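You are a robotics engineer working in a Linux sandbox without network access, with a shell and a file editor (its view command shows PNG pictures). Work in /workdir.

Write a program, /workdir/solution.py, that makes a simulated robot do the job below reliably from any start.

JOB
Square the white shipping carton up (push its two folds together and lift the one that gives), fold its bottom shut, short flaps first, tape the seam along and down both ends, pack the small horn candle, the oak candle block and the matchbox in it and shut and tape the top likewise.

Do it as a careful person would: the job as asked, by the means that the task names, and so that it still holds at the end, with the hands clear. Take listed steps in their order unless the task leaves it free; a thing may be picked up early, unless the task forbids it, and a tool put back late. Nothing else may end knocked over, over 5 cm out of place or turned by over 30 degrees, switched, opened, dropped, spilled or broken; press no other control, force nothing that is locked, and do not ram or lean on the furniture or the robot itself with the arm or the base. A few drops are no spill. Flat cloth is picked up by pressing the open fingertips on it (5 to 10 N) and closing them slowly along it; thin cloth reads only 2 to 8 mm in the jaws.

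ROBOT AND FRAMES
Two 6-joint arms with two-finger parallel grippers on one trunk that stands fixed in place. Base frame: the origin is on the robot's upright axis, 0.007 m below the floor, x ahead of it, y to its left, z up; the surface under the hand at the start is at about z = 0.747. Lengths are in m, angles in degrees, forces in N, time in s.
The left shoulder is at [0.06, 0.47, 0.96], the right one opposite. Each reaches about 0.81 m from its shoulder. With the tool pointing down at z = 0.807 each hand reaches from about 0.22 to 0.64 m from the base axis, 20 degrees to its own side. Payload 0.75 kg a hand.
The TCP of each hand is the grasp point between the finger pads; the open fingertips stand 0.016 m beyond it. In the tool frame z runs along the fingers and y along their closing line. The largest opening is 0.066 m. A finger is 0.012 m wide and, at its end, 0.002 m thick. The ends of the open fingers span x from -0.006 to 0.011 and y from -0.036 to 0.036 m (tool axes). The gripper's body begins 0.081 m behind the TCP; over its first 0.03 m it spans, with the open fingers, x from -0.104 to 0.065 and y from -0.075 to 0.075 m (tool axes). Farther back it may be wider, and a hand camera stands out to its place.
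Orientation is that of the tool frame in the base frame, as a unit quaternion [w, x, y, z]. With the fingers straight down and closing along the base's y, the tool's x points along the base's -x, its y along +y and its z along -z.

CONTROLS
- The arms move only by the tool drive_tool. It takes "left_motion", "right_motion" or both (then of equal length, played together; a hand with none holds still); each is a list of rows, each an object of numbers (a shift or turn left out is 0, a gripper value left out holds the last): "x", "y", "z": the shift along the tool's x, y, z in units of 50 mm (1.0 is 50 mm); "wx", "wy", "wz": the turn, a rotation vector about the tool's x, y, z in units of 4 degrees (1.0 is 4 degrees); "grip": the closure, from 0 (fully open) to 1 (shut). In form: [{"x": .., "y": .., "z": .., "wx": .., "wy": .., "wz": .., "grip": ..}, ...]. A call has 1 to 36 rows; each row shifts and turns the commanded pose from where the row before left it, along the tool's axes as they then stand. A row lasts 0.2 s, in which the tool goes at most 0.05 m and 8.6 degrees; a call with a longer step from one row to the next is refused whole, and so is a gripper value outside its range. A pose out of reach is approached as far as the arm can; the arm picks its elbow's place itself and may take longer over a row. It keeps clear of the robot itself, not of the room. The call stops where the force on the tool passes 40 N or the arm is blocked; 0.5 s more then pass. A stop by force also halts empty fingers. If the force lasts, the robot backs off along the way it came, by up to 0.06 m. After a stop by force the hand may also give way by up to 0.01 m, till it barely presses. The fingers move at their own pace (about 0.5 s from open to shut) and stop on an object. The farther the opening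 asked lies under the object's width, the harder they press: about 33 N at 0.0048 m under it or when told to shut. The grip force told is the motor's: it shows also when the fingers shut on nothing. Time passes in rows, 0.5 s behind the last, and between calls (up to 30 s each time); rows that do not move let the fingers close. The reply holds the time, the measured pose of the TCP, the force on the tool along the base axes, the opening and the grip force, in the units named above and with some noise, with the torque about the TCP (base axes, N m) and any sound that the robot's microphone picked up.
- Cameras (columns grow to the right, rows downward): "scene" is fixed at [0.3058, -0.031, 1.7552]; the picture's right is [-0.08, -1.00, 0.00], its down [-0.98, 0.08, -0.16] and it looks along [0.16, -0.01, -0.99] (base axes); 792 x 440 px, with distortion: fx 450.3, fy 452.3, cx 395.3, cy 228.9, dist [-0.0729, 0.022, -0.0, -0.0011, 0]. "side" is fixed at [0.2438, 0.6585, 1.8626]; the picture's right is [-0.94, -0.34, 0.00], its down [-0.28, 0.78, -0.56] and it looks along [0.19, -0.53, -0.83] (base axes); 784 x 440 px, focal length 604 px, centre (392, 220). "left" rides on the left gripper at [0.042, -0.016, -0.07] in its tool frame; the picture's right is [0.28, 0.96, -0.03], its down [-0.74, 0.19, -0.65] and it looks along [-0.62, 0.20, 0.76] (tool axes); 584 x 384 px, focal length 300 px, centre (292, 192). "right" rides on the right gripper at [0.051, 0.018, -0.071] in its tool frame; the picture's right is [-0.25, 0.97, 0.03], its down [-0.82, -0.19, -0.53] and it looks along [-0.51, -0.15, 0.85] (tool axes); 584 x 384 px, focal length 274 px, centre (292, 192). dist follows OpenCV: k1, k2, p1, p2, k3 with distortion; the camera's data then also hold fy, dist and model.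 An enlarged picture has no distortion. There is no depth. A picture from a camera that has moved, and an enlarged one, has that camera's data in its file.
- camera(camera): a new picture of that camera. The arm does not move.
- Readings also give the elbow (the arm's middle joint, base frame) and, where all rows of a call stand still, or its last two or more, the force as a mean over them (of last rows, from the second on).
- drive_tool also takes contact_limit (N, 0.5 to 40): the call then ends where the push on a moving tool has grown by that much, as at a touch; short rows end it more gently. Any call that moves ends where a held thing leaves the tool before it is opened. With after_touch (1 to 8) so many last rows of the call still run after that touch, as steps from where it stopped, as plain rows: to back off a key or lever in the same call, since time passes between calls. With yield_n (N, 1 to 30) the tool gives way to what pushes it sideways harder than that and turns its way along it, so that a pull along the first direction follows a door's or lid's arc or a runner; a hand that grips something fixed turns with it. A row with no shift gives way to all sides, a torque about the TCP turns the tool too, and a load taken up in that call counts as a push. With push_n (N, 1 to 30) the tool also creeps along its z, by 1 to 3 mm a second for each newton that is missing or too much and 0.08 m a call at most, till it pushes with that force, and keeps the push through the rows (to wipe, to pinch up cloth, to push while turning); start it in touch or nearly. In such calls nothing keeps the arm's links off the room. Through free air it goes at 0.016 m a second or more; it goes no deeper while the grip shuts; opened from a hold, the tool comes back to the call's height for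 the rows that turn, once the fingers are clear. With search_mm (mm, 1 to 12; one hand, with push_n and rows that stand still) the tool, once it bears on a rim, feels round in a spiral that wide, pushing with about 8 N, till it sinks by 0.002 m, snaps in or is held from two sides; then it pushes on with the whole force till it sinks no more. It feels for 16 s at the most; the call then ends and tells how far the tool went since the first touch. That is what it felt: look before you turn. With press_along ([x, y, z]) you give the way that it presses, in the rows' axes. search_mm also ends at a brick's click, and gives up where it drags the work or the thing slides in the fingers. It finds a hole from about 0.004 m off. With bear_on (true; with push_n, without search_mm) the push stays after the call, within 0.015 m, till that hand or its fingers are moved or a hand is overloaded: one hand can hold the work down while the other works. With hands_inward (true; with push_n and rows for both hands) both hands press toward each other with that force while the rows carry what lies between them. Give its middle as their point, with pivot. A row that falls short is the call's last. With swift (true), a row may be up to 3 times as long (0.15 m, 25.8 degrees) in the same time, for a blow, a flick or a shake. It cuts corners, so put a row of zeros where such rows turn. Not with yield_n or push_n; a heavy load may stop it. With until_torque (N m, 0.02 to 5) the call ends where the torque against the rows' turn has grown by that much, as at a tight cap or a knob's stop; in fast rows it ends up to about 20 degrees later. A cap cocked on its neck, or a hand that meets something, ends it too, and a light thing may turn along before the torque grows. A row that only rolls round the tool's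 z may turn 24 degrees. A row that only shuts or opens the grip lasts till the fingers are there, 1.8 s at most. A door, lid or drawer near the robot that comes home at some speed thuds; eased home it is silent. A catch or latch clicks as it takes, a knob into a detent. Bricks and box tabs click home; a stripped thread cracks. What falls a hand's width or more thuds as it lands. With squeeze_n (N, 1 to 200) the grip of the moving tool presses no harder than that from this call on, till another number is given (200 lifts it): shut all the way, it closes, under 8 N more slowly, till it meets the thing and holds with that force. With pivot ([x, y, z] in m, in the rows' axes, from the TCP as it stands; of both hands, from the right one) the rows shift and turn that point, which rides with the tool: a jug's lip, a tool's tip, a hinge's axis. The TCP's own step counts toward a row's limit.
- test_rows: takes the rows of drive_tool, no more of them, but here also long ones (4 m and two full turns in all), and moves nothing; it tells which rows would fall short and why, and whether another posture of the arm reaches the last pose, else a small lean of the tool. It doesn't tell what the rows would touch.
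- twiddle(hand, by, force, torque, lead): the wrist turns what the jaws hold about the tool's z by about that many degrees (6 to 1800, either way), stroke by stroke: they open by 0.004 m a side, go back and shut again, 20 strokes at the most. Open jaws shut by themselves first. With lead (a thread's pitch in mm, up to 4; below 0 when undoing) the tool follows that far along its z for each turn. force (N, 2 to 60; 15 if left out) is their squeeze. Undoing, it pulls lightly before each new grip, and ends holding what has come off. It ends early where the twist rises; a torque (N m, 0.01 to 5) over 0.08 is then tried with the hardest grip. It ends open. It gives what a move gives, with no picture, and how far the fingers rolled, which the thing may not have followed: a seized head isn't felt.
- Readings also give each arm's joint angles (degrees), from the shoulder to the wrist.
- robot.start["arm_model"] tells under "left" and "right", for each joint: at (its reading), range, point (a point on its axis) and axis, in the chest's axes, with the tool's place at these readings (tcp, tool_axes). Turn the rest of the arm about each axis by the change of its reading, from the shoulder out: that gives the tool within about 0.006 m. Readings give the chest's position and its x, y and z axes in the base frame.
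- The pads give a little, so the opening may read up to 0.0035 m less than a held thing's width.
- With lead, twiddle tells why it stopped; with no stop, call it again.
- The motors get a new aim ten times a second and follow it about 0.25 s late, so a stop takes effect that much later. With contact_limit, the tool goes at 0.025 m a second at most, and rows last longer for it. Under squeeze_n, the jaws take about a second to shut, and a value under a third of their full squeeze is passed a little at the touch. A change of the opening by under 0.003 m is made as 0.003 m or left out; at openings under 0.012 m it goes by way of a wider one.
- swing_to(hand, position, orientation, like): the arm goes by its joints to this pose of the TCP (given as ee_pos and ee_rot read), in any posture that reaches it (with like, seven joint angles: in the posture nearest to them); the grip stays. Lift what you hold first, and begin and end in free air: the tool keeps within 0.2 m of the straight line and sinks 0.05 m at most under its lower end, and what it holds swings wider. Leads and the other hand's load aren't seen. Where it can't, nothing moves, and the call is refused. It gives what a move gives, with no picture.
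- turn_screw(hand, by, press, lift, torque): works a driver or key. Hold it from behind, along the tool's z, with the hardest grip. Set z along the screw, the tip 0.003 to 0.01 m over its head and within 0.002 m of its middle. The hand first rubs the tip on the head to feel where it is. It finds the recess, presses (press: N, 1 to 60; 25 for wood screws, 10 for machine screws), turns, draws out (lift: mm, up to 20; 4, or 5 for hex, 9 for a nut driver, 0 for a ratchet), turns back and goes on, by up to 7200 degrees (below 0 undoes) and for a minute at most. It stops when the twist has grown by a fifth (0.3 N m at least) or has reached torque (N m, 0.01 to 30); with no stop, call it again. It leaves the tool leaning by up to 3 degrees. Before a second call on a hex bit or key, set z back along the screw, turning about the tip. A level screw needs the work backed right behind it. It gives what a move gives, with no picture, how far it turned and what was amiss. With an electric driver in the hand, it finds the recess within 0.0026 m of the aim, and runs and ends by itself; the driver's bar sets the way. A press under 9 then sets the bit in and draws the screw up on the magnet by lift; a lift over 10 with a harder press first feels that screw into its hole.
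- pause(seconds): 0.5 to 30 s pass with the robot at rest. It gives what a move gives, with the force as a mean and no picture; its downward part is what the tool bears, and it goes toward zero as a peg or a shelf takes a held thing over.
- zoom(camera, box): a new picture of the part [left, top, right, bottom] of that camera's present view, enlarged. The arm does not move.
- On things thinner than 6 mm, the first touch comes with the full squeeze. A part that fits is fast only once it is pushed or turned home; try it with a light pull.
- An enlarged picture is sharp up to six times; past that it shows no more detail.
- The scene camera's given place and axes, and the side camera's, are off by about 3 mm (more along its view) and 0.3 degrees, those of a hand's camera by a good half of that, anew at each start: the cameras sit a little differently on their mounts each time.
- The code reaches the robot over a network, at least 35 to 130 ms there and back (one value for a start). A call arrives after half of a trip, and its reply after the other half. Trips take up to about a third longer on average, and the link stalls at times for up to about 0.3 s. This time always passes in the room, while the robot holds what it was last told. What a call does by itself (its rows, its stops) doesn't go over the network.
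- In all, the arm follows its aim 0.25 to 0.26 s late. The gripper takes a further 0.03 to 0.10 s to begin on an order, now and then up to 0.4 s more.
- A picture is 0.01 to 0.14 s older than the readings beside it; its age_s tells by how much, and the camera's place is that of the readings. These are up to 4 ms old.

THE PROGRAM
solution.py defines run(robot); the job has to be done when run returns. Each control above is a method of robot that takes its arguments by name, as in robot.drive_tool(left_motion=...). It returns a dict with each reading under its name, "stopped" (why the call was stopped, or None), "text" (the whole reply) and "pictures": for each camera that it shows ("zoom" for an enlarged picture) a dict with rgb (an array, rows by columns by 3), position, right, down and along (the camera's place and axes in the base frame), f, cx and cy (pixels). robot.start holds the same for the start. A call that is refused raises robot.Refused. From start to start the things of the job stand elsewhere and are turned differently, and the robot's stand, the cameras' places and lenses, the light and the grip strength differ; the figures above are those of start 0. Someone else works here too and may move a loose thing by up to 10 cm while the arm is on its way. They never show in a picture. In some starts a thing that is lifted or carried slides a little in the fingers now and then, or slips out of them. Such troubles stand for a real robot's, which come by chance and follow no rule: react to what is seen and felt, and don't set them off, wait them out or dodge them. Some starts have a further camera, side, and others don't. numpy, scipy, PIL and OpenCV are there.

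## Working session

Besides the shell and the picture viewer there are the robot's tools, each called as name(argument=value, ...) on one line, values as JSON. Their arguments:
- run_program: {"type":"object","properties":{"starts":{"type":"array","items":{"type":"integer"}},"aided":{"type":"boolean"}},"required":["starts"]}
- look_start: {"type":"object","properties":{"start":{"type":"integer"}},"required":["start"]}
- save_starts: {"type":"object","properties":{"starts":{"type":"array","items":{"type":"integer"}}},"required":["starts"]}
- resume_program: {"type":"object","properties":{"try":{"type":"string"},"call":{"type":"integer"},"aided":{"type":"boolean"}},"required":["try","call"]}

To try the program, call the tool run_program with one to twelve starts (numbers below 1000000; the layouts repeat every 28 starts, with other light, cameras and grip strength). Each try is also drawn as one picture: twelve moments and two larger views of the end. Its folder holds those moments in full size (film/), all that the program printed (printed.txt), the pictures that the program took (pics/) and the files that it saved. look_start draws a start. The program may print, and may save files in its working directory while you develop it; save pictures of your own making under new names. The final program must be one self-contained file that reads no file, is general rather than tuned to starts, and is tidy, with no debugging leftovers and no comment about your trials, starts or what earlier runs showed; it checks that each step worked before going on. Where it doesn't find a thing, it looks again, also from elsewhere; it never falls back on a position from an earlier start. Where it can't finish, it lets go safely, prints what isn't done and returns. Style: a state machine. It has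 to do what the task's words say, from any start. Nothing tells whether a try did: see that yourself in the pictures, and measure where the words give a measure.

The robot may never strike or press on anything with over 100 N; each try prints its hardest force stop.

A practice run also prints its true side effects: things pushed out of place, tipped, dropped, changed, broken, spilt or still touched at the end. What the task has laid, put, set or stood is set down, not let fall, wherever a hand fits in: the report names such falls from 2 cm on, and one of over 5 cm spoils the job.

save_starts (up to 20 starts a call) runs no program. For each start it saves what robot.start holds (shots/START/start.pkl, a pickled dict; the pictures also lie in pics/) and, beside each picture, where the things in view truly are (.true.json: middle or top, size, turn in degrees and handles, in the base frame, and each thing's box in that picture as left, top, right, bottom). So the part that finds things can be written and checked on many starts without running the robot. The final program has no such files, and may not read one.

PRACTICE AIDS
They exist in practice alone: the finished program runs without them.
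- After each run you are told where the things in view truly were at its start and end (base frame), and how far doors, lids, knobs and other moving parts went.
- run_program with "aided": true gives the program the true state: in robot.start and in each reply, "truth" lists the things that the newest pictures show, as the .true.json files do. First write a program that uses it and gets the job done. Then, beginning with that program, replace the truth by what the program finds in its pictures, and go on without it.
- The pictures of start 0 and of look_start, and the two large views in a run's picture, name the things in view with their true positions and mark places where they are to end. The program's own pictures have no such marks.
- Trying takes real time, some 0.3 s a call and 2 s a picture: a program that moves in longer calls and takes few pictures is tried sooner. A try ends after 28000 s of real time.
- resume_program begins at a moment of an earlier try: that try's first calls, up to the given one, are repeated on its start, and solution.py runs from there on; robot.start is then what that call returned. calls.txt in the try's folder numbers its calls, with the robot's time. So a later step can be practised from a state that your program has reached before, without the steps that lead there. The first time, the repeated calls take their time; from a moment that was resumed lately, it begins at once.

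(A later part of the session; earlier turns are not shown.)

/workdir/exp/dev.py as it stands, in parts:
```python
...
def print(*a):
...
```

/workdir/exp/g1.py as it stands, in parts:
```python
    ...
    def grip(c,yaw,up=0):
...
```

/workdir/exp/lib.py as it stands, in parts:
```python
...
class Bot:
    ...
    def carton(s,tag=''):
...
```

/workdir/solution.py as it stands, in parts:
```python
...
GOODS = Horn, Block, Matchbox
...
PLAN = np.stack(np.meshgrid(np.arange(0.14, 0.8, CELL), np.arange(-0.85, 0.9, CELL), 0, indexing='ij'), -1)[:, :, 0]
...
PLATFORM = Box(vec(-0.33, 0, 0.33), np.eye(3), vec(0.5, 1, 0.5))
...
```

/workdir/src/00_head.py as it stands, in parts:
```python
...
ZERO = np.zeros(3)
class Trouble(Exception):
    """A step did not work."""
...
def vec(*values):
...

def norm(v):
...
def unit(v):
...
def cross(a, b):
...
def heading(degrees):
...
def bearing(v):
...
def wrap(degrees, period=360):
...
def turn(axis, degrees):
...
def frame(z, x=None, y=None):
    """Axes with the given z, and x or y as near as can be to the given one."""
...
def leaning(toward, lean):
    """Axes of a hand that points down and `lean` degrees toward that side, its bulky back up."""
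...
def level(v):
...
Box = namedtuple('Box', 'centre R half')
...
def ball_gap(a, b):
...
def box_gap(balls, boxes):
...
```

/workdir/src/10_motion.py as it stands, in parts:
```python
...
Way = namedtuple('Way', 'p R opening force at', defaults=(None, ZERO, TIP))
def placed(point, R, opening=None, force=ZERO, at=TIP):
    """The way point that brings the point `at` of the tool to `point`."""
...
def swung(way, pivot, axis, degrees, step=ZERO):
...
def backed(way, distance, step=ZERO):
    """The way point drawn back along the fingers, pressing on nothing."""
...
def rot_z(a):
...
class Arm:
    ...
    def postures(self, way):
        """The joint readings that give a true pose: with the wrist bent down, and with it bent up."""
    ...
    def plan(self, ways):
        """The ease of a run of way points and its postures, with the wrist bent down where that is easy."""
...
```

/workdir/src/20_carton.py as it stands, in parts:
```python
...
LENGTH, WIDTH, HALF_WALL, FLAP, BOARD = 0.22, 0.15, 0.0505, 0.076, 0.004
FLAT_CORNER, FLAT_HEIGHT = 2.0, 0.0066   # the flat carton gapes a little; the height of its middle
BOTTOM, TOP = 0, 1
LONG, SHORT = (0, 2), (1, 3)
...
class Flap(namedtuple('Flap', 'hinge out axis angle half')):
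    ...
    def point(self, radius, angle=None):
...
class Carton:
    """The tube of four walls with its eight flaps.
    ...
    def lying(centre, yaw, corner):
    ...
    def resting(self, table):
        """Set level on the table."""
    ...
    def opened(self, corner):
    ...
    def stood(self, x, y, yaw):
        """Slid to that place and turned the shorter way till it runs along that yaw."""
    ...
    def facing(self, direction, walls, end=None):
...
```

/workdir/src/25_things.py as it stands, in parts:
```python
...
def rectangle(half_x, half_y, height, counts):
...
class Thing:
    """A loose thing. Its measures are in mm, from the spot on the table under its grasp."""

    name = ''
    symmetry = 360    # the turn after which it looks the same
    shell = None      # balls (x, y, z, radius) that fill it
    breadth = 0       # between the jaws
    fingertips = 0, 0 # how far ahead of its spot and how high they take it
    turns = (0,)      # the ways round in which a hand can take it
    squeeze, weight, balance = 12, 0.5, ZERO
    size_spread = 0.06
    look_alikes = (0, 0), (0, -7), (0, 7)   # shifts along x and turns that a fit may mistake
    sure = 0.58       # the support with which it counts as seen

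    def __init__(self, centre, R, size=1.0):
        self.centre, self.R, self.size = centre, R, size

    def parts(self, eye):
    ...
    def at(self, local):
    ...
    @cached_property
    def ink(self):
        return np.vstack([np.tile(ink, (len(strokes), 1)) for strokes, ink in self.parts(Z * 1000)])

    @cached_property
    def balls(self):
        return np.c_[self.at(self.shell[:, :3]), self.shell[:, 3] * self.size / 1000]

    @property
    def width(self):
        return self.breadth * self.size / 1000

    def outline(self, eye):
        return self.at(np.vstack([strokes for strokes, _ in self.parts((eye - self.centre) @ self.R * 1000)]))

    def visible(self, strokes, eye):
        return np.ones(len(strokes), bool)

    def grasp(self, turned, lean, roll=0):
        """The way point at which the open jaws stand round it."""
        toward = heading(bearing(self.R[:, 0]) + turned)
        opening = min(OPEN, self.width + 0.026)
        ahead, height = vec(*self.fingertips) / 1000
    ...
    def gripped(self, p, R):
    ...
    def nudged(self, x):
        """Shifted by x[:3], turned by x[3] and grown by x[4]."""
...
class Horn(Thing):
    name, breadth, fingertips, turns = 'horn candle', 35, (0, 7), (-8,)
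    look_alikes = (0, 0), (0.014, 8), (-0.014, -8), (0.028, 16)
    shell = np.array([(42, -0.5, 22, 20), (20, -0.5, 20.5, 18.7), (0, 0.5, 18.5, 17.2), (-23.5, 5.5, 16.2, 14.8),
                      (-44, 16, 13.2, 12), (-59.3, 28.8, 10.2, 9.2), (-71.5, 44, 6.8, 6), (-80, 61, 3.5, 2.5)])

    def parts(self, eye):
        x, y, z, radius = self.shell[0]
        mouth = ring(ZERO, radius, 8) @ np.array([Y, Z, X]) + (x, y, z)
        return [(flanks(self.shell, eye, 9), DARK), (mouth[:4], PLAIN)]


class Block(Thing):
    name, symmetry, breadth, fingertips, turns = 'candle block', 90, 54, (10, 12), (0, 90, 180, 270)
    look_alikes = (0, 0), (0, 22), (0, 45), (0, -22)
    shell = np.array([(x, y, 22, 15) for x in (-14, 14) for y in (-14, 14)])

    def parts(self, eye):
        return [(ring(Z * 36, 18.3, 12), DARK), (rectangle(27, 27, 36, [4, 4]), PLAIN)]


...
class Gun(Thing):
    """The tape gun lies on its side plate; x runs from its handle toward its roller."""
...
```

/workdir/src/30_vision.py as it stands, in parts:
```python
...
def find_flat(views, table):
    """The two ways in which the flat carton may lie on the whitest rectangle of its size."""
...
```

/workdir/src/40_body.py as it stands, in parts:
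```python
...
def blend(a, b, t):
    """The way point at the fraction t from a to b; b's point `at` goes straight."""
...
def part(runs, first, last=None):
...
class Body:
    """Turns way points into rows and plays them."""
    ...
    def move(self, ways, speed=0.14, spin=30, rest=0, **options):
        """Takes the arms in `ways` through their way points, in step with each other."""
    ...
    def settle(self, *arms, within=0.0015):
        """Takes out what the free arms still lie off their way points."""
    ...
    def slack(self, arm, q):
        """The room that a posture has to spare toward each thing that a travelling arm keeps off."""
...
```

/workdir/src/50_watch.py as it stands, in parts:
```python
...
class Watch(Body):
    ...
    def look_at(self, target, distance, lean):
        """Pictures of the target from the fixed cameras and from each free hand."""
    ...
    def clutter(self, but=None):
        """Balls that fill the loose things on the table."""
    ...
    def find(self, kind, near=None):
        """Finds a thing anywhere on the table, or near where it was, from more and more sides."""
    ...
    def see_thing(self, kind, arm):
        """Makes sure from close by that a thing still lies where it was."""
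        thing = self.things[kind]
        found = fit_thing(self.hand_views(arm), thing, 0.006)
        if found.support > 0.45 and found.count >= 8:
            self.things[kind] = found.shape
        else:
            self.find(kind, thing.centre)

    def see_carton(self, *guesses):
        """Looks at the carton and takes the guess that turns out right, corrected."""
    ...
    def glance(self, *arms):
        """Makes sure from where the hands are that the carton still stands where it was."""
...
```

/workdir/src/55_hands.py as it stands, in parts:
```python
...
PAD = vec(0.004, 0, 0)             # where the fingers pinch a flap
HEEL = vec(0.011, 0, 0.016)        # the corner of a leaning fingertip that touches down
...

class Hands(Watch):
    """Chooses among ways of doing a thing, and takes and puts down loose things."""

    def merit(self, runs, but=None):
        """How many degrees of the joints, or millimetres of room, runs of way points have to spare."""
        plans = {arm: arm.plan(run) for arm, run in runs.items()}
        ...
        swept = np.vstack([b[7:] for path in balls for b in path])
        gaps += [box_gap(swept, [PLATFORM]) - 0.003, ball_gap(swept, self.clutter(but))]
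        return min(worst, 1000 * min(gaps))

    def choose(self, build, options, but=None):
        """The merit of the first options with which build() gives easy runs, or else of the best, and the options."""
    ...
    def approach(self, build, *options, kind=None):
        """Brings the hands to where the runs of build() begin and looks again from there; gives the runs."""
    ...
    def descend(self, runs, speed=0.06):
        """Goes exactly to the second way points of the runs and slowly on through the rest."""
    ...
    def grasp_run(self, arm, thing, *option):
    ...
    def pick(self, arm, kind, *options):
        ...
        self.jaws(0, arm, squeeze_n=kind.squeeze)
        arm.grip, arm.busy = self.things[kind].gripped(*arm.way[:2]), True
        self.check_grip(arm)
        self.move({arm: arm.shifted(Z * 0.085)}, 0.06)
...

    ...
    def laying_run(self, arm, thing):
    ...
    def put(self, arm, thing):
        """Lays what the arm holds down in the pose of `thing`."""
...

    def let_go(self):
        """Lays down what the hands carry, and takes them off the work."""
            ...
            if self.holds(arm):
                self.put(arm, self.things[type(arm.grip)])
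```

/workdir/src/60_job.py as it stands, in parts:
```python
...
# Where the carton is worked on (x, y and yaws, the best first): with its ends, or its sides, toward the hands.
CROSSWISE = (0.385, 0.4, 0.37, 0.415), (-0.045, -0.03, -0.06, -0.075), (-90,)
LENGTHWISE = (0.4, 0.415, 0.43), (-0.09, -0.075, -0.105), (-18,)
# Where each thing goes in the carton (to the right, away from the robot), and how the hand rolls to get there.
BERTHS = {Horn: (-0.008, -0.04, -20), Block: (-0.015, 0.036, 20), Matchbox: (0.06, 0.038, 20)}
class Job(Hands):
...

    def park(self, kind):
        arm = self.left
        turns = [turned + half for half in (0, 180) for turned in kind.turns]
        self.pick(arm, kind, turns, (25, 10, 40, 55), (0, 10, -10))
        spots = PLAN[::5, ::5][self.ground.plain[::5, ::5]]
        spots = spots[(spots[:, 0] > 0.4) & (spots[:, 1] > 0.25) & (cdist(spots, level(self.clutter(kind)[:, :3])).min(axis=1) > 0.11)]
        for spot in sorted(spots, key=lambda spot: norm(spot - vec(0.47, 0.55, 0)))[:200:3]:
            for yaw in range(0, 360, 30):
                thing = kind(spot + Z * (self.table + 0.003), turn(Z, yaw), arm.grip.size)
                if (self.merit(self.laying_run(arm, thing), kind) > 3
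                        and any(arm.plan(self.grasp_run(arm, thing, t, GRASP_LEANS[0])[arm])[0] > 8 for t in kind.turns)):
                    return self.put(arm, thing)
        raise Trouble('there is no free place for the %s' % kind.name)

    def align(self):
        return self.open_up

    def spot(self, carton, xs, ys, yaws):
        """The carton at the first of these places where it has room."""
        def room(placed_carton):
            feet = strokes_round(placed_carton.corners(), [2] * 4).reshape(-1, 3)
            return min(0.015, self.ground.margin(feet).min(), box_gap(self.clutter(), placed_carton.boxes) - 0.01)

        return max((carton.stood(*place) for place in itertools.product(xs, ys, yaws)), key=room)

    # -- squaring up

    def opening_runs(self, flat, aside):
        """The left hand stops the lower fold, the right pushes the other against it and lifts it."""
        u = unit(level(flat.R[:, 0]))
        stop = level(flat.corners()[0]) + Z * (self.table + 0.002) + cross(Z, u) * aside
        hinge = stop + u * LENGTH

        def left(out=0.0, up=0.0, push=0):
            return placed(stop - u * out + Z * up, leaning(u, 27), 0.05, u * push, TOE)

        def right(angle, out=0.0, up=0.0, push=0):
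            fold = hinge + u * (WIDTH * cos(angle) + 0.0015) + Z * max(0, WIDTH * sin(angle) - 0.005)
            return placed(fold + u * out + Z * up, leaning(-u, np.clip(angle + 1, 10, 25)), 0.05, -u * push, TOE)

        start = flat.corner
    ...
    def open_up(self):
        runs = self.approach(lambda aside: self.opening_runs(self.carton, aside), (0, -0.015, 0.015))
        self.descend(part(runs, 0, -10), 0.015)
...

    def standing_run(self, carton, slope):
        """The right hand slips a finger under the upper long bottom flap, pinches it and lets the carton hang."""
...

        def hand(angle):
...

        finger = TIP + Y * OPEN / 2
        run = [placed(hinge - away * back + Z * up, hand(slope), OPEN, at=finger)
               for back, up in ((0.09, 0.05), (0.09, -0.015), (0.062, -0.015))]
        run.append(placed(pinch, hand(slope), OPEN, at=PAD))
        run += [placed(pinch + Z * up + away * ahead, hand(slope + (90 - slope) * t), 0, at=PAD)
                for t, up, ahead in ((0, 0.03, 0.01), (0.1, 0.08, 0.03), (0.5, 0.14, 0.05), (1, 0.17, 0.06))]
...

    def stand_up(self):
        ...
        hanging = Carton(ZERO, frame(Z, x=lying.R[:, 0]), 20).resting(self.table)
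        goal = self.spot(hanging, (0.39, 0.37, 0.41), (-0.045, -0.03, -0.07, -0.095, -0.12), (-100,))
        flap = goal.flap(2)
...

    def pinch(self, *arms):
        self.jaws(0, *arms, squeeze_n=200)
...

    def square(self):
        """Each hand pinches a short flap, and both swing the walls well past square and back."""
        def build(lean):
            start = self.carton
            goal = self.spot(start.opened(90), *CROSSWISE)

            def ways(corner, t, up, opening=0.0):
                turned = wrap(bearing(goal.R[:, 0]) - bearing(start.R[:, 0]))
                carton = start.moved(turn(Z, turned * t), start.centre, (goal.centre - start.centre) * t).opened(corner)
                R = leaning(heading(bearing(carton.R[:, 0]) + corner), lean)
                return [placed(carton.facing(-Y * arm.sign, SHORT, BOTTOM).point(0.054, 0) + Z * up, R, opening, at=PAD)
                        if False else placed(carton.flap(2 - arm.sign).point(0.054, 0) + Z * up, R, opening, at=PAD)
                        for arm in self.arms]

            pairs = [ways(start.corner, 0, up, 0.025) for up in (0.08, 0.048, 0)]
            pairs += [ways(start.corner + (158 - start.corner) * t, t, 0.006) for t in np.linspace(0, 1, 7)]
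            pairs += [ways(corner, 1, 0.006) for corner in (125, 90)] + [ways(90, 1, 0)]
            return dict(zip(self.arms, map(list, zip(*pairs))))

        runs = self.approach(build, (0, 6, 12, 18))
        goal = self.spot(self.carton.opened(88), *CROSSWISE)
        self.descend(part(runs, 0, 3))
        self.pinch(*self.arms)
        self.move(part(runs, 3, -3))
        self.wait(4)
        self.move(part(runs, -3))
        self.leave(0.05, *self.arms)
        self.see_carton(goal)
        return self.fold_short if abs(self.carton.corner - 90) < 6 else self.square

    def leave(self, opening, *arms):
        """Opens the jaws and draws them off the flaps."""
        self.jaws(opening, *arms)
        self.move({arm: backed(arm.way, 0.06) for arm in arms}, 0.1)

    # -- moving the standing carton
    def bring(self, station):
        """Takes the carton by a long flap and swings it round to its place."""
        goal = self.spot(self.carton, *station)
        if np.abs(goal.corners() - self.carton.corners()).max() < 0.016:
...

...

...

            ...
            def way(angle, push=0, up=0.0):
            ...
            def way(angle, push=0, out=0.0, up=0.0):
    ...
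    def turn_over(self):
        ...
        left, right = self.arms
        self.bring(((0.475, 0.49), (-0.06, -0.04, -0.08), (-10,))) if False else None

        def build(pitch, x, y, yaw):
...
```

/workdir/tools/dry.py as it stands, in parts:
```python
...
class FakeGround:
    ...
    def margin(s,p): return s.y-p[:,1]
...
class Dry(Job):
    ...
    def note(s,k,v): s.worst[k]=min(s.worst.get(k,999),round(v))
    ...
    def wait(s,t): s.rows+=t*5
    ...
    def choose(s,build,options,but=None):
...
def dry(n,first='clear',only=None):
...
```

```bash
        return self.fold_short

    # -- taping

    def tape(self):
        left, right = self.arms
        self.pick(right, Gun, Gun.turns, [Gun.lean])
        u = self.carton.lengthwise(X)
        a = cross(Z, u)

        def roller(x, z, tilt, along=0, down=0):
            gun = frame(-a, x=-Z * cos(tilt) - u * sin(tilt))
            return placed(self.carton.lid + (u * x + Z * z) / 1000, gun @ right.grip.R.T, 0, u * along - Z * down,
                          right.grip.at(Gun.roller + Z * 29))

        def pressing(point, R, push):
            way = placed(point, R, OPEN, at=HEEL)
            return [backed(way, 0, Z * 0.08), backed(way, 0, Z * 0.035),
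                    backed(way, 0, Z * 0.015)._replace(force=-Z * push * 0.6), way._replace(force=-Z * push)]

        self.reach({right: [roller(150, 40, -5), roller(145, -64, 5), roller(0, 12, -5), roller(-101, 12, -5)]})
        self.see_gun()
        runs = self.approach(lambda: {left: pressing(self.carton.lid - u * 0.04, leaning(heading(bearing(u) - 24), 42), 20)})
        self.descend(runs, 0.04)
        left.busy = True
        self.carton = self.carton.folded(range(4), 90)
        self.move({right: roller(145, -64, 5)}, 0.08)
        self.settle(right)
        self.move({right: [roller(126, -64, 5), roller(126, -64, 5, -6), roller(126, -8, 5, -6)]}, 0.04)
        self.move({right: [roller(128, -6, 5), roller(126, 24, 0), roller(101, 24, -5), roller(101, 12, -5),
                           roller(101, 12, -5, 0, 9), roller(40, 12, -5, 0, 9)]}, 0.04)
        self.move({left: left.shifted(Z * 0.04 - u * 0.03)}, 0.05)
        runs = {left: pressing(self.carton.lid + a * 0.052, leaning(-a, 55), 18)}
        self.reach(runs)
        self.move(runs, 0.06)
        self.move({right: [roller(-101, 12, -5, 0, 9), roller(-101, 19, -5)]}, 0.04)
        self.wring(right, [self.carton.lid + (u * x + Z * z) / 1000 for x, z in ((-101, 30), (-140, 30))], roller(-145, -5, -50))
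        self.move({right: [roller(-132, -8, -50), roller(-126, -8, -50, 7), roller(-126, -60, -50, 7), roller(-126, -38, -50, 7)]}, 0.04)
        self.move({right: [roller(-140, -40, -50), roller(-165, 0, -45), roller(-160, 70, -40), roller(-100, 110, -40)]}, 0.08)
        self.move({left: [left.shifted(), left.shifted(Z * 0.06 + a * 0.06)]})
        left.busy = False
        self.put(right, self.things[Gun])
        self.see_carton()
        return self.turn_over if self.carton.upper == BOTTOM else self.finish

    def see_gun(self):
        pass

    def finish(self):
        for arm in self.arms:
            self.retire(arm)


def run(robot):
    job = Job(robot)
    state = job.survey
    while state:
        state = state()
E
cat > tools/dry.py <<'E'
exec(open('/workdir/tools/env.py').read())
class FakeGround:
    def __init__(s,T,O):
        t=T.get('folded blue t-shirt'); s.y=t['centre'][1]-.12 if t else .25
        s.plain=(PLAN[...,1]>s.y+.31)&(PLAN[...,0]>.33)&(PLAN[...,0]<.65)
    def margin(s,p): return s.y-p[:,1]
    def add(s,t): pass
class Dry(Job):
    def __init__(s,n):
        super().__init__(start(n)); s.n=n; s.rows=0; s.reset(); O,u,a=LAY[n%28]['flat']; s.table=O[2]; T=truth0(n)
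        s.carton=Carton.lying(O+u*.185+Z*FLAT_HEIGHT,bearing(u),FLAT_CORNER); s.ground=FakeGround(T,O)
        s.things={k:truething(k,T[TN[k]]) for k in TN if TN[k] in T}
        if Gun not in s.things: s.things[Gun]=Gun(O+u*.5,turn(Z,bearing(u)+90))
        for a in s.arms: a.width=OPEN
    def reset(s): s.worst={}
    def note(s,k,v): s.worst[k]=min(s.worst.get(k,999),round(v))
    def play(s,steps,**o):
        n=len(next(iter(steps.values()))); s.rows+=n+3; free=sys._getframe(1).f_code.co_name in('sweep',)
        for i in range(n):
            for a,st in steps.items():
                if not free: s.note('jump',-np.degrees(np.abs(st[i][0]-a.q).max()))
                a.q,a.way=st[i]; a.read=a.q
                if a.way.opening is not None: a.width=max(a.way.opening,a.grip.width if a.grip else .003)
                if not free: s.note('ease'+a.name[0],ease(a.q)); s.note('elb'+a.name[0],np.degrees(a.q[2]))
            if i%2 and i<n-1: continue
            B=[a.balls(a.q) for a in s.arms]; s.note('arms',1e3*ball_gap(*B)); B=np.vstack([b for b,a in zip(B,s.arms) if a in steps])
            s.note('plat',1e3*box_gap(B,[PLATFORM])); s.note('table',1e3*((B[:,2]-B[:,3]).min()-s.table))
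            if free: s.note('box',1e3*box_gap(B,s.carton.boxes))
        return True
    def wait(s,t): s.rows+=t*5
    def anchor(s,a): pass
    def holds(s,a): return a.grip is not None
    def hand_views(s,*a): return []
    def room_views(s,*a): return []
    def see_thing(s,*a): pass
    def glance(s,*a): pass
    def recognise(s,v,g): return Fit(g[0],1,100,None)
    def choose(s,build,options,but=None):
        r=super().choose(build,options,but)
        if sys._getframe(1).f_code.co_name=='approach': s.worst.setdefault('opt',[]).append((round(r[0]),*[getattr(o,'name',o) for o in r[1]]))
        return r
LIM=dict(jump=-16,easel=0,easer=0,elbl=40,elbr=40,arms=8,plat=4,table=-8,box=5)
def dry(n,first='clear',only=None):
    j=Dry(n); st=getattr(j,first); out=[]
    for _ in range(40):
        if not st: break
        j.reset(); name=st.__name__
        try: st=st()
        except Trouble as e: out.append(f"{name} FAIL {e} {j.worst.get('opt')} L{traceback.extract_tb(e.__traceback__)[1].lineno}"); break
        bad={k:v for k,v in j.worst.items() if k in LIM and v<LIM[k]}
        if bad or only: out.append(f"{name} {bad} {j.worst.get('opt','')}".replace("'",''))
    print(n,round(j.rows/5),'s',' | '.join(out))
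if __name__=='__main__':
    for n in sys.argv[1:]: dry(int(n),only=len(sys.argv)==2)
E
time python3 tools/dry.py 16
```

```text
16 73 s clear {} [(6, 90, 25, 10)] | clear {}  | align {}  | open_up {} [(15, 0)] | stand_up FAIL the right hand cannot reach [ 0.418 -0.046  1.004] [(4, 45)] L127
real	0m1.246s
user	0m1.278s
sys	0m0.090s
```

```bash
cd /workdir && cat > /tmp/d.py <<'E'
__name__='x'; exec(open('/workdir/tools/dry.py').read())
j=Dry(16); a=j.right
def show(a,run):
    for w in run: print(w.p,[np.degrees(q).round().astype(int).tolist() for q in a.postures(w)])
show(a,j.standing_run(j.carton,45)[a])
for y in(-.045,-.08,-.12):
  for e in(1,-1): show(a,[Way(vec(.415,y,.96),frame(-Z,x=heading(-100)*e)),Way(vec(.415,y,1.0),frame(-Z,x=heading(-100)*e))])
E
python3 /tmp/d.py
```

```text
[ 0.2897 -0.1207  0.8433] [[75, 21, 120, -69, 47, 35], [75, 21, 120, 111, -47, -145]]
[ 0.2897 -0.1207  0.7783] [[75, 32, 120, -79, 44, 49], [75, 32, 120, 101, -44, -131]]
[ 0.3176 -0.1189  0.7783] [[71, 33, 118, -80, 42, 46], [71, 33, 118, 100, -42, -134]]
[ 0.3393 -0.1175  0.7869] [[68, 32, 116, -80, 41, 42], [68, 32, 116, 100, -41, -138]]
[ 0.3493 -0.1168  0.8169] [[67, 28, 115, -75, 41, 35], [67, 28, 115, 105, -41, -145]]
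[ 0.3692 -0.1155  0.8669] [[63, 21, 110, -59, 41, 12], [63, 21, 110, 121, -41, -168]]
[ 0.3892 -0.1142  0.9269] [[54, 19, 93, -22, 55, -29], [54, 19, 93, 158, -55, 151]]
[ 0.3991 -0.1136  0.9569] [[47, 28, 69, 0, 82, -47]]
[ 0.415 -0.045  0.96 ] [[50, 45, 39, 0, 96, -30]]
[ 0.415 -0.045  1.   ] []
[ 0.415 -0.045  0.96 ] [[50, 45, 39, 0, 96, 150]]
[ 0.415 -0.045  1.   ] []
[ 0.415 -0.08   0.96 ] [[48, 36, 54, 0, 89, -32]]
[ 0.415 -0.08   1.   ] [[48, 37, 45, 0, 97, -32]]
[ 0.415 -0.08   0.96 ] [[48, 36, 54, 0, 89, 148]]
[ 0.415 -0.08   1.   ] [[48, 37, 45, 0, 97, 148]]
[ 0.415 -0.12   0.96 ] [[45, 29, 66, 0, 84, -35]]
[ 0.415 -0.12   1.   ] [[45, 29, 59, 0, 91, -35]]
[ 0.415 -0.12   0.96 ] [[45, 29, 66, 0, 84, 145]]
[ 0.415 -0.12   1.   ] [[45, 29, 59, 0, 91, 145]]
```

```bash
cd /workdir && python3 - <<'E'
p='src/60_job.py'; s=open(p).read()
s=s.replace("(0.39, 0.37, 0.41), (-0.045, -0.03, -0.07, -0.095, -0.12), (-100,))","(0.375, 0.39), (-0.085, -0.07, -0.105, -0.125), (-100,))")
s=s.replace("""[placed(carton.facing(-Y * arm.sign, SHORT, BOTTOM).point(0.054, 0) + Z * up, R, opening, at=PAD)
                        if False else placed(""","[placed(")
open(p,'w').write(s)
E
python3 tools/dry.py 16
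```

```text
16 685 s clear {} [(6, 90, 25, 10)] | clear {}  | align {}  | open_up {} [(15, 0)] | stand_up {} [(4, 45)] | square {elbl: 39} [(1, 18)] | fold_short {} [(16,)] | fold_long {} [(11, right, 1, 1, 0), (16,)] | tape {jump: -35, easer: -9} [(-8, 0, 38), (26,)] | turn_over {} [(4, 40, 0.44, -0.05, 10)] | flare {} [(11, 0, 0)] | flare {} [(19, left, -1, 1, 0), (29, 0, 0)] | flare {}  | pack {} [(18, -8, 25)] | pack {} [(4, 0, 25)] | pack {} [(6, 0, 25)] | pack {}  | fold_short {} [(22,)] | fold_long {} [(27, right, 1, -1, 0), (13,)] | tape {jump: -35, easer: -8} [(-8, 0, 38), (18,)] | finish {} 
```

```bash
cd /workdir && sed -i 's/^LIM=dict(jump=-16,easel=0,easer=0,elbl=40,elbr=40/LIM=dict(jump=-22,easel=-1,easer=-1,elbl=37,elbr=37/' tools/dry.py && sed -i "s/in('sweep',)/in('sweep','wring')/; s/if free: s.note('box'/if sys._getframe(1).f_code.co_name=='sweep': s.note('box'/" tools/dry.py && python3 tools/dry.py $(seq 0 27) 2>&1 | cut -c1-420
```

```text
0 723 s tape {jump: -45, easer: -7} [(-7, 0, 38), (26,)] | tape {jump: -45, easer: -7} [(-7, 0, 38), (18,)]
1 726 s stand_up {plat: -5} [(-8, 62)]
2 66 s stand_up FAIL the work is out of reach [(-90, 45)] L117
3 39 s clear FAIL the work is out of reach [(-90, 0, 25, 0)] L36
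4 41 s clear FAIL the work is out of reach [(-90, 0, 25, 0)] L36
5 42 s clear FAIL the work is out of reach [(-90, 0, 25, 0)] L36
6 740 s 
7 730 s 
8 39 s clear FAIL the work is out of reach [(-90, 0, 25, 0)] L36
9 723 s 
10 62 s clear {easel: -8, elbl: 30} [(-8, 180, 10, 10)] | open_up FAIL the work is out of reach [(-90, 0)] L90
11 18 s clear FAIL the work is out of reach [(-90, 0, 25, 0)] L36
12 19 s clear FAIL the work is out of reach [(-90, 0, 25, 0)] L36
13 39 s clear FAIL the work is out of reach [(-90, 0, 25, 0)] L36
14 741 s 
15 39 s clear FAIL the work is out of reach [(-90, 0, 25, 0)] L36
16 685 s tape {jump: -35, easer: -8} [(-8, 0, 38), (26,)] | tape {jump: -35, easer: -8} [(-8, 0, 38), (18,)]
17 61 s clear {easel: -8, elbl: 30} [(-8, -8, 10, -10)] | clear {easel: -2, elbl: 36} [(-2, 0, 25, -10)] | open_up FAIL the work is out of reach [(-90, 0)] L90
18 38 s clear FAIL the work is out of reach [(-90, 0, 25, 0)] L36
19 40 s clear FAIL the work is out of reach [(-90, 0, 25, 0)] L36
20 736 s 
21 726 s 
22 18 s clear FAIL the work is out of reach [(-90, 0, 25, 0)] L36
23 43 s clear FAIL the work is out of reach [(-90, 0, 25, 0)] L36
24 259 s tape FAIL the right arm finds no free way [(24, 0, 38)] L378
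25 701 s tape {jump: -36, easer: -4} [(-3, 0, 38), (26,)] | tape {jump: -36, easer: -4} [(-3, 0, 38), (17,)]
26 727 s tape {easer: -3} [(-3, 0, 38), (25,)] | tape {easer: -3} [(-3, 0, 38), (17,)]
27 46 s clear FAIL the work is out of reach [(-90, 0, 25, 0)] L36
```

```bash
cd /workdir && cat > /tmp/d.py <<'E'
__name__='x'; exec(open('/workdir/tools/dry.py').read())
for n in range(28):
    j=Dry(n); th=dict(j.things)
    for k in GOODS:
        t=th[k]; o=[]; j.things={}
        for a,offs in((j.left,(0,)),(j.left,(12,-12)),(j.left,(22,-22)),(j.right,(0,)),(j.right,(12,-12))):
            m,op=j.choose(lambda *o:j.grasp_run(a,t,*o),([x+h+f for f in offs for h in(0,180) for x in k.turns],(25,10,40,55,68),(0,9,-9)))
            o.append(f"{a.name[0]}{offs[0]}:{m:.0f}"+(f"{op[1:]}" if m>-90 else ''))
            if len(o)==1 and m>2: break
        if len(o)>1: print(n,k.__name__,*o)
E
python3 /tmp/d.py
```

```text
1 Block l0:2(55, -9) l12:2(55, 9) l22:2(55, 0) r0:8(40, 0) r12:7(40, 0)
3 Matchbox l0:-90 l12:-90 l22:-90 r0:8(40, 0) r12:6(40, 0)
4 Matchbox l0:-90 l12:-90 l22:-90 r0:6(25, 0) r12:8(25, 0)
5 Matchbox l0:-90 l12:-90 l22:-90 r0:2(40, -9) r12:7(40, -9)
7 Matchbox l0:1(25, 9) l12:5(25, 9) l22:7(25, 9) r0:-90 r12:-90
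8 Matchbox l0:-90 l12:-90 l22:-90 r0:-90 r12:-90
10 Matchbox l0:-13(10, 9) l12:0(25, 9) l22:5(25, 9) r0:-90 r12:-90
11 Block l0:-90 l12:-90 l22:-90 r0:4(25, 0) r12:6(25, 0)
12 Block l0:-90 l12:-90 l22:-90 r0:7(25, -9) r12:9(10, -9)
12 Matchbox l0:-1(25, -9) l12:4(25, -9) l22:7(25, -9) r0:-1(55, 9) r12:-1(55, -9)
13 Matchbox l0:-90 l12:-90 l22:-90 r0:-90 r12:-2(40, 9)
15 Matchbox l0:-90 l12:-90 l22:-90 r0:-90 r12:2(25, -9)
17 Horn l0:-90 l12:2(25, -9) l22:5(25, -9) r0:8(25, 0) r12:9(25, 0)
17 Matchbox l0:-90 l12:3(40, -9) l22:6(25, -9) r0:-90 r12:-90
18 Matchbox l0:-90 l12:-90 l22:-90 r0:-90 r12:-90
19 Matchbox l0:-90 l12:-90 l22:-90 r0:-90 r12:-90
22 Matchbox l0:-90 l12:-7(25, 9) l22:3(25, 9) r0:-90 r12:-90
23 Matchbox l0:-90 l12:-90 l22:0(55, -9) r0:-90 r12:-90
24 Matchbox l0:-0(55, 9) l12:5(55, 9) l22:6(40, 9) r0:-90 r12:-90
27 Matchbox l0:-90 l12:-90 l22:-90 r0:-90 r12:-90
```

```bash
cd /workdir && python3 - <<'E'
p='src/55_hands.py'; s=open(p).read()
s=s.replace('''class Hands(Watch):''','''def shoved(box, balls, step):
    """The poses that a box on the table goes through while these balls push it, step by step."""
    centre, R, half = box
    gyration = half[:2] @ half[:2] / 3
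    for k in itertools.count():
        local = level((balls[:, :3] + step * k - centre) @ R)
        nearest = np.clip(local, -half, half)
        depths = balls[:, 3] - np.linalg.norm(local - nearest, axis=1)
        i = depths.argmax()
        if 0 < depths[i] < balls[i, 3]:
            normal = unit(nearest[i] - local[i])
            lever = cross(nearest[i], normal)[2]
            slide = depths[i] / (1 + lever ** 2 / gyration)
            centre, R = centre + R @ normal * slide, rot_z(slide * lever / gyration) @ R
        yield Box(centre, R, half)


class Hands(Watch):''')
s=s.replace('''        arm.grip, arm.busy = self.things[kind].gripped(*arm.way[:2]), True
''','''        thing = self.things[kind]
        askew = wrap(bearing(arm.way.R[:, 1]) - bearing(thing.R[:, 1]) - kind.turns[0], 90)
        arm.grip, arm.busy = thing.nudged(vec(0, 0, 0, askew, 0)).gripped(*arm.way[:2]), True
''')
s=s.replace('''    def let_go(self):''','''    def put_back(self, arm):
        home = self.things[type(arm.grip)]
        poses = [home.nudged(vec(0, 0, 0, turned, 0)) for turned in (0, 5, -5, 10, -10)]
        self.put(arm, *self.choose(lambda pose: self.laying_run(arm, pose), [poses], type(home))[1])

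    def shove(self, box_now, cost, leans, kind=None):
        """Pushes a boxy thing over the table with shut fingertips, to the cheapest pose; gives that pose."""
        box = box_now()

        def build(arm, lean, start, stroke):
            centre, R, _ = box_now()
            point = level(centre + R @ start) + Z * self.table
            first = placed(point, leaning(heading(bearing(point - arm.shoulder)), lean), 0, at=HEEL)
            last = backed(first, 0, R @ stroke)
            return {arm: [backed(first, 0, Z * 0.085), backed(first, 0, Z * 0.045), first, last,
                          backed(last, 0, Z * 0.085 - R @ stroke * 0.1)]}

        pushes = []
        starts = np.vstack([rectangle(*box.half[:2] + gap, 0, [1, 1]) for gap in (0.014, 0.035)]).reshape(-1, 3)
        for arm, start, lean in itertools.product(self.arms, starts, leans):
            first = build(arm, lean, start, ZERO)[arm][2]
            easy, path = arm.plan([first])
            balls = arm.balls(path[0], 0.0) if easy > 0 else None
            if balls is None or box_gap(balls, [box]) < 0.005:
                continue
            balls = balls[balls[:, 2] - balls[:, 3] / 2 < box.centre[2] + box.half[2]]
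            for toward in range(0, 360, 30):
                step = heading(toward) * 0.003
                poses = enumerate(shoved(box, balls, box.R @ step))
                pushes += [(cost(pose) + 0.0003 * k, pose, (arm, lean, start, step * k))
                           for k, pose in itertools.islice(poses, 9, 22 + int(box.half[0] * 300), 3) if step @ start < 0]
        for price, pose, option in sorted(pushes, key=lambda push: push[0]):
            rim = pose.centre + rectangle(*pose.half[:2], 0, [1, 1]).reshape(-1, 3) @ pose.R.T
            if (price < cost(box) and self.ground.margin(rim).min() > -0.02 and box_gap(self.clutter(kind), [pose]) > 0
                    and self.merit(build(*option), kind) > 0):
                self.descend(self.approach(lambda: build(*option), kind=kind))
                return pose
        raise Trouble('there is no way to push it to a better place')

    def let_go(self):''')
s=s.replace("self.put(arm, self.things[type(arm.grip)])","self.put_back(arm)")
s=s.replace("""        gaps += [box_gap(swept, [PLATFORM]) - 0.003, ball_gap(swept, self.clutter(but))]
""","""        gaps += [box_gap(swept, [PLATFORM]) - 0.003, ball_gap(swept, self.clutter(but))]
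        if but:
            gaps.append(box_gap(swept, self.carton.boxes))
""")
open(p,'w').write(s)

p='src/60_job.py'; s=open(p).read()
i=s.index("    def park(self, kind):"); j=s.index("    def spot(")
s=s[:i]+'''    def park(self, kind):
        """One move toward that: the left hand takes it there, the right hands it over, or it is pushed round."""
        thing = self.things[kind]
        turns = [turned + half + askew for askew in (0, kind.play, -kind.play) for half in (0, 180) for turned in kind.turns]
        options = turns, (25, 10, 40, 55), (0, 8, -8)
        for arm in self.arms:
            if self.choose(lambda *option: self.grasp_run(arm, thing, *option), options, kind)[0] > 0:
                self.pick(arm, kind, *options)
                return self.put(arm, self.parking_place(arm, kind))

        def cost(box):
            spans = [level(box.centre - arm.shoulder) for arm in self.arms]
            return min(norm(span) + 0.0015 * abs(wrap(bearing(box.R[:, 0]) - bearing(span), min(kind.symmetry, 180)))
                       for span in spans)

        self.find(kind, self.shove(lambda: self.things[kind].box, cost, (15, 30, 45), kind).centre)

    def parking_place(self, arm, kind):
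        if arm is self.left:
            region, best, leans = self.ground.plain & (PLAN[..., 0] > 0.4) & (PLAN[..., 1] > 0.25), vec(0.47, 0.55, 0), [25]
        else:
            region, best, leans = self.ground.room > 0.05, vec(0.42, 0, 0), [25, 40]
        spots = PLAN[::7, ::7][region[::7, ::7]]
        apart = cdist(spots, level(self.clutter(kind)[:, :3])).min(axis=1)
        spots = spots[np.argsort(np.linalg.norm(spots - best, axis=1) - 10 * np.minimum(apart, 0.11))]
        for spot, yaw in itertools.product(spots[:150], (0, 25, -25, 50, -50, 180, 155, 205, 90, 65, 115, 270, 245, 295)):
            thing = kind(spot + Z * (self.table + 0.002), turn(Z, yaw), arm.grip.size)
            if self.merit(self.laying_run(arm, thing), kind) > 3 and self.choose(
                    lambda *option: self.grasp_run(self.left, thing, *option), (kind.turns, leans), kind)[0] > 4:
                return thing
        raise Trouble('there is no free place for the %s' % kind.name)

    def align(self):
        """Pushes the flat carton to where both hands can open it and stand it up."""
        opening = self.choose(lambda *option: self.opening_runs(self.carton, *option), OPENING_OPTIONS)[0]
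        ajar = self.carton.opened(23).resting(self.table)
        standing = self.choose(lambda *option: self.standing_run(ajar, *option), STANDING_OPTIONS)[0]
        if min(opening, standing) > 1:
            return self.open_up

        def box():
            return Box(self.carton.centre, turn(Z, bearing(self.carton.R[:, 0])),
                       vec((LENGTH + WIDTH) / 2, HALF_WALL + FLAP, FLAT_HEIGHT))

        def cost(pose):
            return np.hypot(norm(level(pose.centre - vec(0.42, -0.14, 0))), 0.003 * wrap(bearing(pose.R[:, 0]) + 90))

        pose = self.shove(box, cost, (0, 12))
        self.see_flat(Carton.lying(pose.centre, bearing(pose.R[:, 0]), self.carton.corner))
        return self.align

'''+s[j:]
s=s.replace("self.approach(lambda aside: self.opening_runs(self.carton, aside), (0, -0.015, 0.015))","self.approach(lambda *option: self.opening_runs(self.carton, *option), *OPENING_OPTIONS)")
s=s.replace("""# Where each thing goes""","""OPENING_OPTIONS = [(0, -0.015, 0.015)]   # how far from the middle of the folds
STANDING_OPTIONS = [(45, 55, 62)]        # the slope of the hand
# Where each thing goes""")
i=s.index("        run += [placed(pinch + Z * up"); j=s.index("    def pinch(")
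s=s[:i]+'''        goal = self.standing_place()
        flap = goal.flap(2)
        down = placed(flap.point(0.04) + flap.crease * ((goal.centre - flap.hinge) @ flap.crease),
                      frame(-Z, x=goal.R[:, 0]), 0, at=PAD)
        lifted, over = placed(pinch + Z * 0.08 + away * 0.02, hand(slope + 4), 0, at=PAD), backed(down, 0.03)
        return {self.right: run + [lifted, backed(blend(lifted, over, 0.5), 0, Z * 0.02), over, down, backed(down, 0.06)]}

    def standing_place(self):
        hanging = Carton(ZERO, frame(Z, x=-Y), 20).resting(self.table)
        return self.spot(hanging, (0.375, 0.39), (-0.085, -0.07, -0.105, -0.125), (-100,))

    def stand_up(self):
        arm = self.right
        runs = self.approach(lambda *option: self.standing_run(self.carton, *option), *STANDING_OPTIONS)
        self.descend(part(runs, 0, 4), 0.08)
        self.pinch(arm)
        self.move(part(runs, 4, -2), 0.08)
        self.wait(6)
        self.settle(arm)
        self.move(part(runs, -2, -1), 0.03)
        self.leave(0.02, arm)
        self.see_carton(self.standing_place(), self.carton)
        return self.square if self.carton.R[2, 2] > 0.9 else self.stand_up

'''+s[j:]
s=s.replace("self.pick(right, Gun, Gun.turns, [Gun.lean])","self.pick(right, Gun, (0, 5, -5, 10, -10), [Gun.lean])")
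s=s.replace("self.put(right, self.things[Gun])","self.put_back(right)")
s=s.replace("""        self.bring(((0.475, 0.49), (-0.06, -0.04, -0.08), (-10,))) if False else None
""","")
open(p,'w').write(s)

p='src/25_things.py'; s=open(p).read()
s=s.replace("""    squeeze, weight, balance = 12""","""    play = 10         # by how many degrees the open jaws may stand askew
    squeeze, weight, balance = 12""")
s=s.replace("""    look_alikes = (0, 0), (0.014, 8)""","""    play = 20
    look_alikes = (0, 0), (0.014, 8)""")
s=s.replace("""    look_alikes = (0, 0), (0, 22)""","""    play = 0
    look_alikes = (0, 0), (0, 22)""")
s=s.replace("""    @property
    def width(self):""","""    @property
    def box(self):
        low, high = (self.shell[:, :3] - self.shell[:, 3:]).min(axis=0), (self.shell[:, :3] + self.shell[:, 3:]).max(axis=0)
        return Box(self.at((low + high) / 2), self.R, (high - low - 4) * self.size / 2000)

    @property
    def width(self):""")
open(p,'w').write(s)
p='src/50_watch.py'; s=open(p).read()
s=s.replace('''    def recognise(''','''    def see_flat(self, guess):
        self.sighting = self.look_at(guess.centre, 0.4, 0)
        self.carton = self.recognise(self.sighting, [guess] + find_flat(self.sighting, self.table)).shape

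    def recognise(''')
open(p,'w').write(s)
p='tools/dry.py'; s=open(p).read()
s=s.replace("    def margin(s,p)","        s.room=np.minimum(s.y-PLAN[...,1],PLAN[...,0]-.27)\n    def margin(s,p)")
s=s.replace("    def glance(","    def see_flat(s,g): s.carton=g\n    def shove(s,*a): s.last=p=super().shove(*a); s.worst['opt'].append(f'shove {p.centre[:2].round(2)} {bearing(p.R[:,0]):.0f}'); s.note('jump',-99); return p\n    def find(s,k,near): s.things[k]=k(level(s.last.centre)+Z*s.table,s.last.R,1)\n    def glance(")
open(p,'w').write(s)
E
time python3 tools/dry.py $(seq 0 27) 2>&1 | sed 's/{jump: -99}//g' | cut -c1-420
```

```text
0 722 s 
1 93 s align  [(11,), shove [ 0.36 -0.14] -97] | align FAIL there is no way to push it to a better place None L89
2 697 s 
3 747 s 
4 745 s align  [(11,), shove [ 0.37 -0.14] -97] | square {easel: -5, elbl: 33} [(-5, 18)]
5 156 s align  [(6,), shove [ 0.43 -0.15] -88] | square FAIL the work is out of reach [(-90, 0)] L194
6 745 s align  [(10,), shove [ 0.43 -0.16] -81]
7 721 s 
8 731 s clear  [(4,), shove [0.72 0.23] 5]
9 713 s 
10 739 s clear  [(0,), shove [0.53 0.09] 1] | align  [(7,), shove [ 0.52 -0.13] -81]
11 752 s 
12 108 s align  [(3,), shove [ 0.35 -0.13] -101] | align  [(5,), shove [ 0.35 -0.14] -97] | align FAIL there is no way to push it to a better place None L89
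13 776 s clear  [(2,), shove [ 0.61 -0.15] 153]
14 731 s 
15 767 s 
16 686 s 
17 748 s align  [(1,), shove [ 0.49 -0.09] -34] | align  [(13,), shove [ 0.44 -0.04] -59] | align  [(3,), shove [ 0.47 -0.13] -87]
18 94 s clear  [(6,), shove [0.69 0.18] 2] | align  [(14,), shove [ 0.43 -0.13] -89] | align  [(0,), shove [ 0.42 -0.13] -89] | align FAIL there is no way to push it to a better place None L89
19 748 s clear  [(0,), shove [0.69 0.14] 13] | clear  [(0,), shove [0.7  0.14] -8]
20 727 s 
21 721 s 
22 43 s clear  [(3,), shove [0.62 0.2 ] 14] | align  [(24,), shove [ 0.43 -0.1 ] -101] | align  [(10,), shove [ 0.43 -0.1 ] -97] | align FAIL there is no way to push it to a better place None L89
23 746 s clear  [(4,), shove [0.71 0.16] 1]
24 258 s tape FAIL the right arm finds no free way [(24, 0, 38)] L412
25 701 s 
26 724 s 
27 793 s clear  [(1,), shove [ 0.66 -0.08] -176] | align  [(18,), shove [ 0.49 -0.14] -86]
real	3m21.729s
user	3m20.874s
sys	0m0.101s
```

```bash
cd /workdir && python3 - <<'E'
p='src/60_job.py'; s=open(p).read()
i=s.index("    def square(self):"); j=s.index("    def leave(")
s=s[:i]+'''    def square(self):
        """Each hand pinches a short flap, and both swing the walls well past square and back."""
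        goal = self.spot(self.carton.opened(90), CROSSWISE)

        def build(lean):
            start = np.r_[self.carton.centre[:2], bearing(self.carton.R[:, 0]), self.carton.corner, 0, lean]
            aloft = vec(0.31, -0.09, -90, 158, 0.05, 0)
            end = np.r_[goal.centre[:2], bearing(goal.R[:, 0]), 90, 0, 0]

            def ways(pose, higher=0.0, steeper=0, opening=0.0):
                x, y, yaw, corner, up, tilt = pose
                carton = self.carton.stood(x, y, yaw).opened(corner)
                return [placed(carton.flap(2 - arm.sign).point(0.052, 0) + Z * (up + higher),
                               leaning(heading(yaw + corner), tilt + steeper), opening, at=PAD) for arm in self.arms]

            pairs = [ways(start, 0.07, 12, 0.028), ways(start, 0.046, 8, 0.028), ways(start, 0, 0, 0.028)]
            pairs += [ways(start + (aloft - start) * t, 0.05 * t * (1 - t)) for t in np.linspace(0, 1, 7)]
            pairs += [ways(aloft + (end - aloft) * t, 0.02 * t) for t in (0.33, 0.67, 1)] + [ways(end)]
            return dict(zip(self.arms, map(list, zip(*pairs))))

        runs = self.approach(build, (0, 4, 8, 12))
        self.descend(part(runs, 0, 3))
        self.pinch(*self.arms)
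        self.move(part(runs, 3, -4))
        self.wait(4)
        self.move(part(runs, -4), 0.08)
        self.leave(0.05, *self.arms)
        self.see_carton(goal.opened(88))
        return self.fold_short if abs(self.carton.corner - 90) < 6 else self.square

'''+s[j:]
s=s.replace("""CROSSWISE = (0.385, 0.4, 0.37, 0.415), (-0.045, -0.03, -0.06, -0.075), (-90,)
LENGTHWISE = (0.4, 0.415, 0.43), (-0.09, -0.075, -0.105), (-18,)
""","""UPRIGHT = [(x, y, yaw) for yaw in (-85, -70, -55) for y in (-0.085, -0.1) for x in (0.375, 0.39, 0.405)]
CROSSWISE = [(x, y, -90) for y in (-0.045, -0.03, -0.06) for x in (0.385, 0.37, 0.4, 0.415)]
LENGTHWISE = [(x, y, -18) for x in (0.4, 0.415, 0.43) for y in (-0.09, -0.075, -0.105)]
""")
s=s.replace("def spot(self, carton, xs, ys, yaws):","def spot(self, carton, places):").replace("for place in itertools.product(xs, ys, yaws))","for place in places)")
s=s.replace("self.spot(hanging, (0.375, 0.39), (-0.085, -0.07, -0.105, -0.125), (-100,))","self.spot(hanging, UPRIGHT)").replace("self.spot(self.carton, *station)","self.spot(self.carton, station)")
s=s.replace('''        self.move({arm: backed(arm.way, 0.06) for arm in arms}, 0.1)
''','''        ways = {}
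        for arm in arms:
            way = backed(arm.way, 0.055)
            sideways = cross(way.p - arm.shoulder, Z)
            ways[arm] = max((swung(way, way.p, sideways, lean) for lean in (0, 5, 10, 15)),
                            key=lambda option: min(arm.plan([option])[0], 3))
        self.move(ways, 0.1)
''')
s=s.replace("over, down, backed(down, 0.06)]}","over, down]}").replace("self.move(part(runs, 4, -2), 0.08)\n        self.wait(6)","self.move(part(runs, 4, -1), 0.08)\n        self.wait(6)").replace("self.move(part(runs, -2, -1), 0.03)","self.move(part(runs, -1), 0.03)")
s=s.replace("""            return np.hypot(norm(level(pose.centre - vec(0.42, -0.14, 0))), 0.003 * wrap(bearing(pose.R[:, 0]) + 90))
""","""            return (np.hypot(norm(level(pose.centre - vec(0.42, -0.14, 0))), 0.003 * wrap(bearing(pose.R[:, 0]) + 90))
                    + 4 * max(0, 0.05 - box_gap(self.clutter(), [pose])))
""").replace("self.shove(box, cost, (0, 12))","self.shove(box, cost, ((0, 0), (12, 0), (15, 130)))").replace("cost, (15, 30, 45), kind)","cost, ((15, 0), (30, 0), (45, 0)), kind)")
s=s.replace("if min(opening, standing) > 1:","if min(opening, standing) > -1:")
open(p,'w').write(s)
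p='src/55_hands.py'; s=open(p).read()
s=s.replace("leaning(heading(bearing(point - arm.shoulder)), lean), 0, at=HEEL)","leaning(heading(bearing(point - arm.shoulder) + stance[1] * arm.sign), stance[0]), 0, at=HEEL)")
s=s.replace("def shove(self, box_now, cost, leans,","def shove(self, box_now, cost, stances,").replace("def build(arm, lean, start, stroke)","def build(arm, stance, start, stroke)").replace("for arm, start, lean in itertools.product(self.arms, starts, leans)","for arm, start, stance in itertools.product(self.arms, starts, stances)").replace("build(arm, lean, start, ZERO)","build(arm, stance, start, ZERO)").replace("(arm, lean, start, step * k)","(arm, stance, start, step * k)")
open(p,'w').write(s)
E
(python3 tools/dry.py 1 4 5 12 &  python3 tools/dry.py 18 22 27 2; wait) 2>&1 | sed 's/{jump: -99}//g' | cut -c1-320
cat > /tmp/d.py <<'E'
__name__='x'; exec(open('/workdir/tools/dry.py').read())
r0=Body.route
def r(s,a,g):
    try: return r0(s,a,g)
    except Trouble: print(np.degrees(a.q).round(),s.slack(a,a.q),np.degrees(g).round(),s.slack(a,g)); raise
Body.route=r; dry(24)
E
python3 /tmp/d.py
```

```text
18 745 s clear  [(6,), shove [0.69 0.18] 2]
22 683 s clear  [(3,), shove [0.62 0.2 ] 14]
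27 792 s clear  [(1,), shove [ 0.66 -0.08] -176] | align  [(18,), shove [ 0.49 -0.14] -86]
2 695 s 
1 758 s align  [(11,), shove [ 0.36 -0.13] -97] | align  [(9,), shove [ 0.42 -0.13] -88]
4 744 s align  [(11,), shove [ 0.37 -0.14] -97]
5 757 s align  [(12,), shove [ 0.43 -0.14] -89]
12 778 s align  [(3,), shove [ 0.35 -0.13] -101] | align  [(9,), shove [ 0.42 -0.14] -94]
[-22.  29.  96.  48.  50. -99.] [ 0.2784  0.0129 -0.1152 -0.0516  0.2201  0.4844  0.1298] [ 23.  26.  50.  38.  67. 125.] [ 0.3222  0.1315  0.0608  0.0239 -0.0075  0.2353  0.1299]
24 256 s tape FAIL the right arm finds no free way [(24, 0, 38)] L421
```

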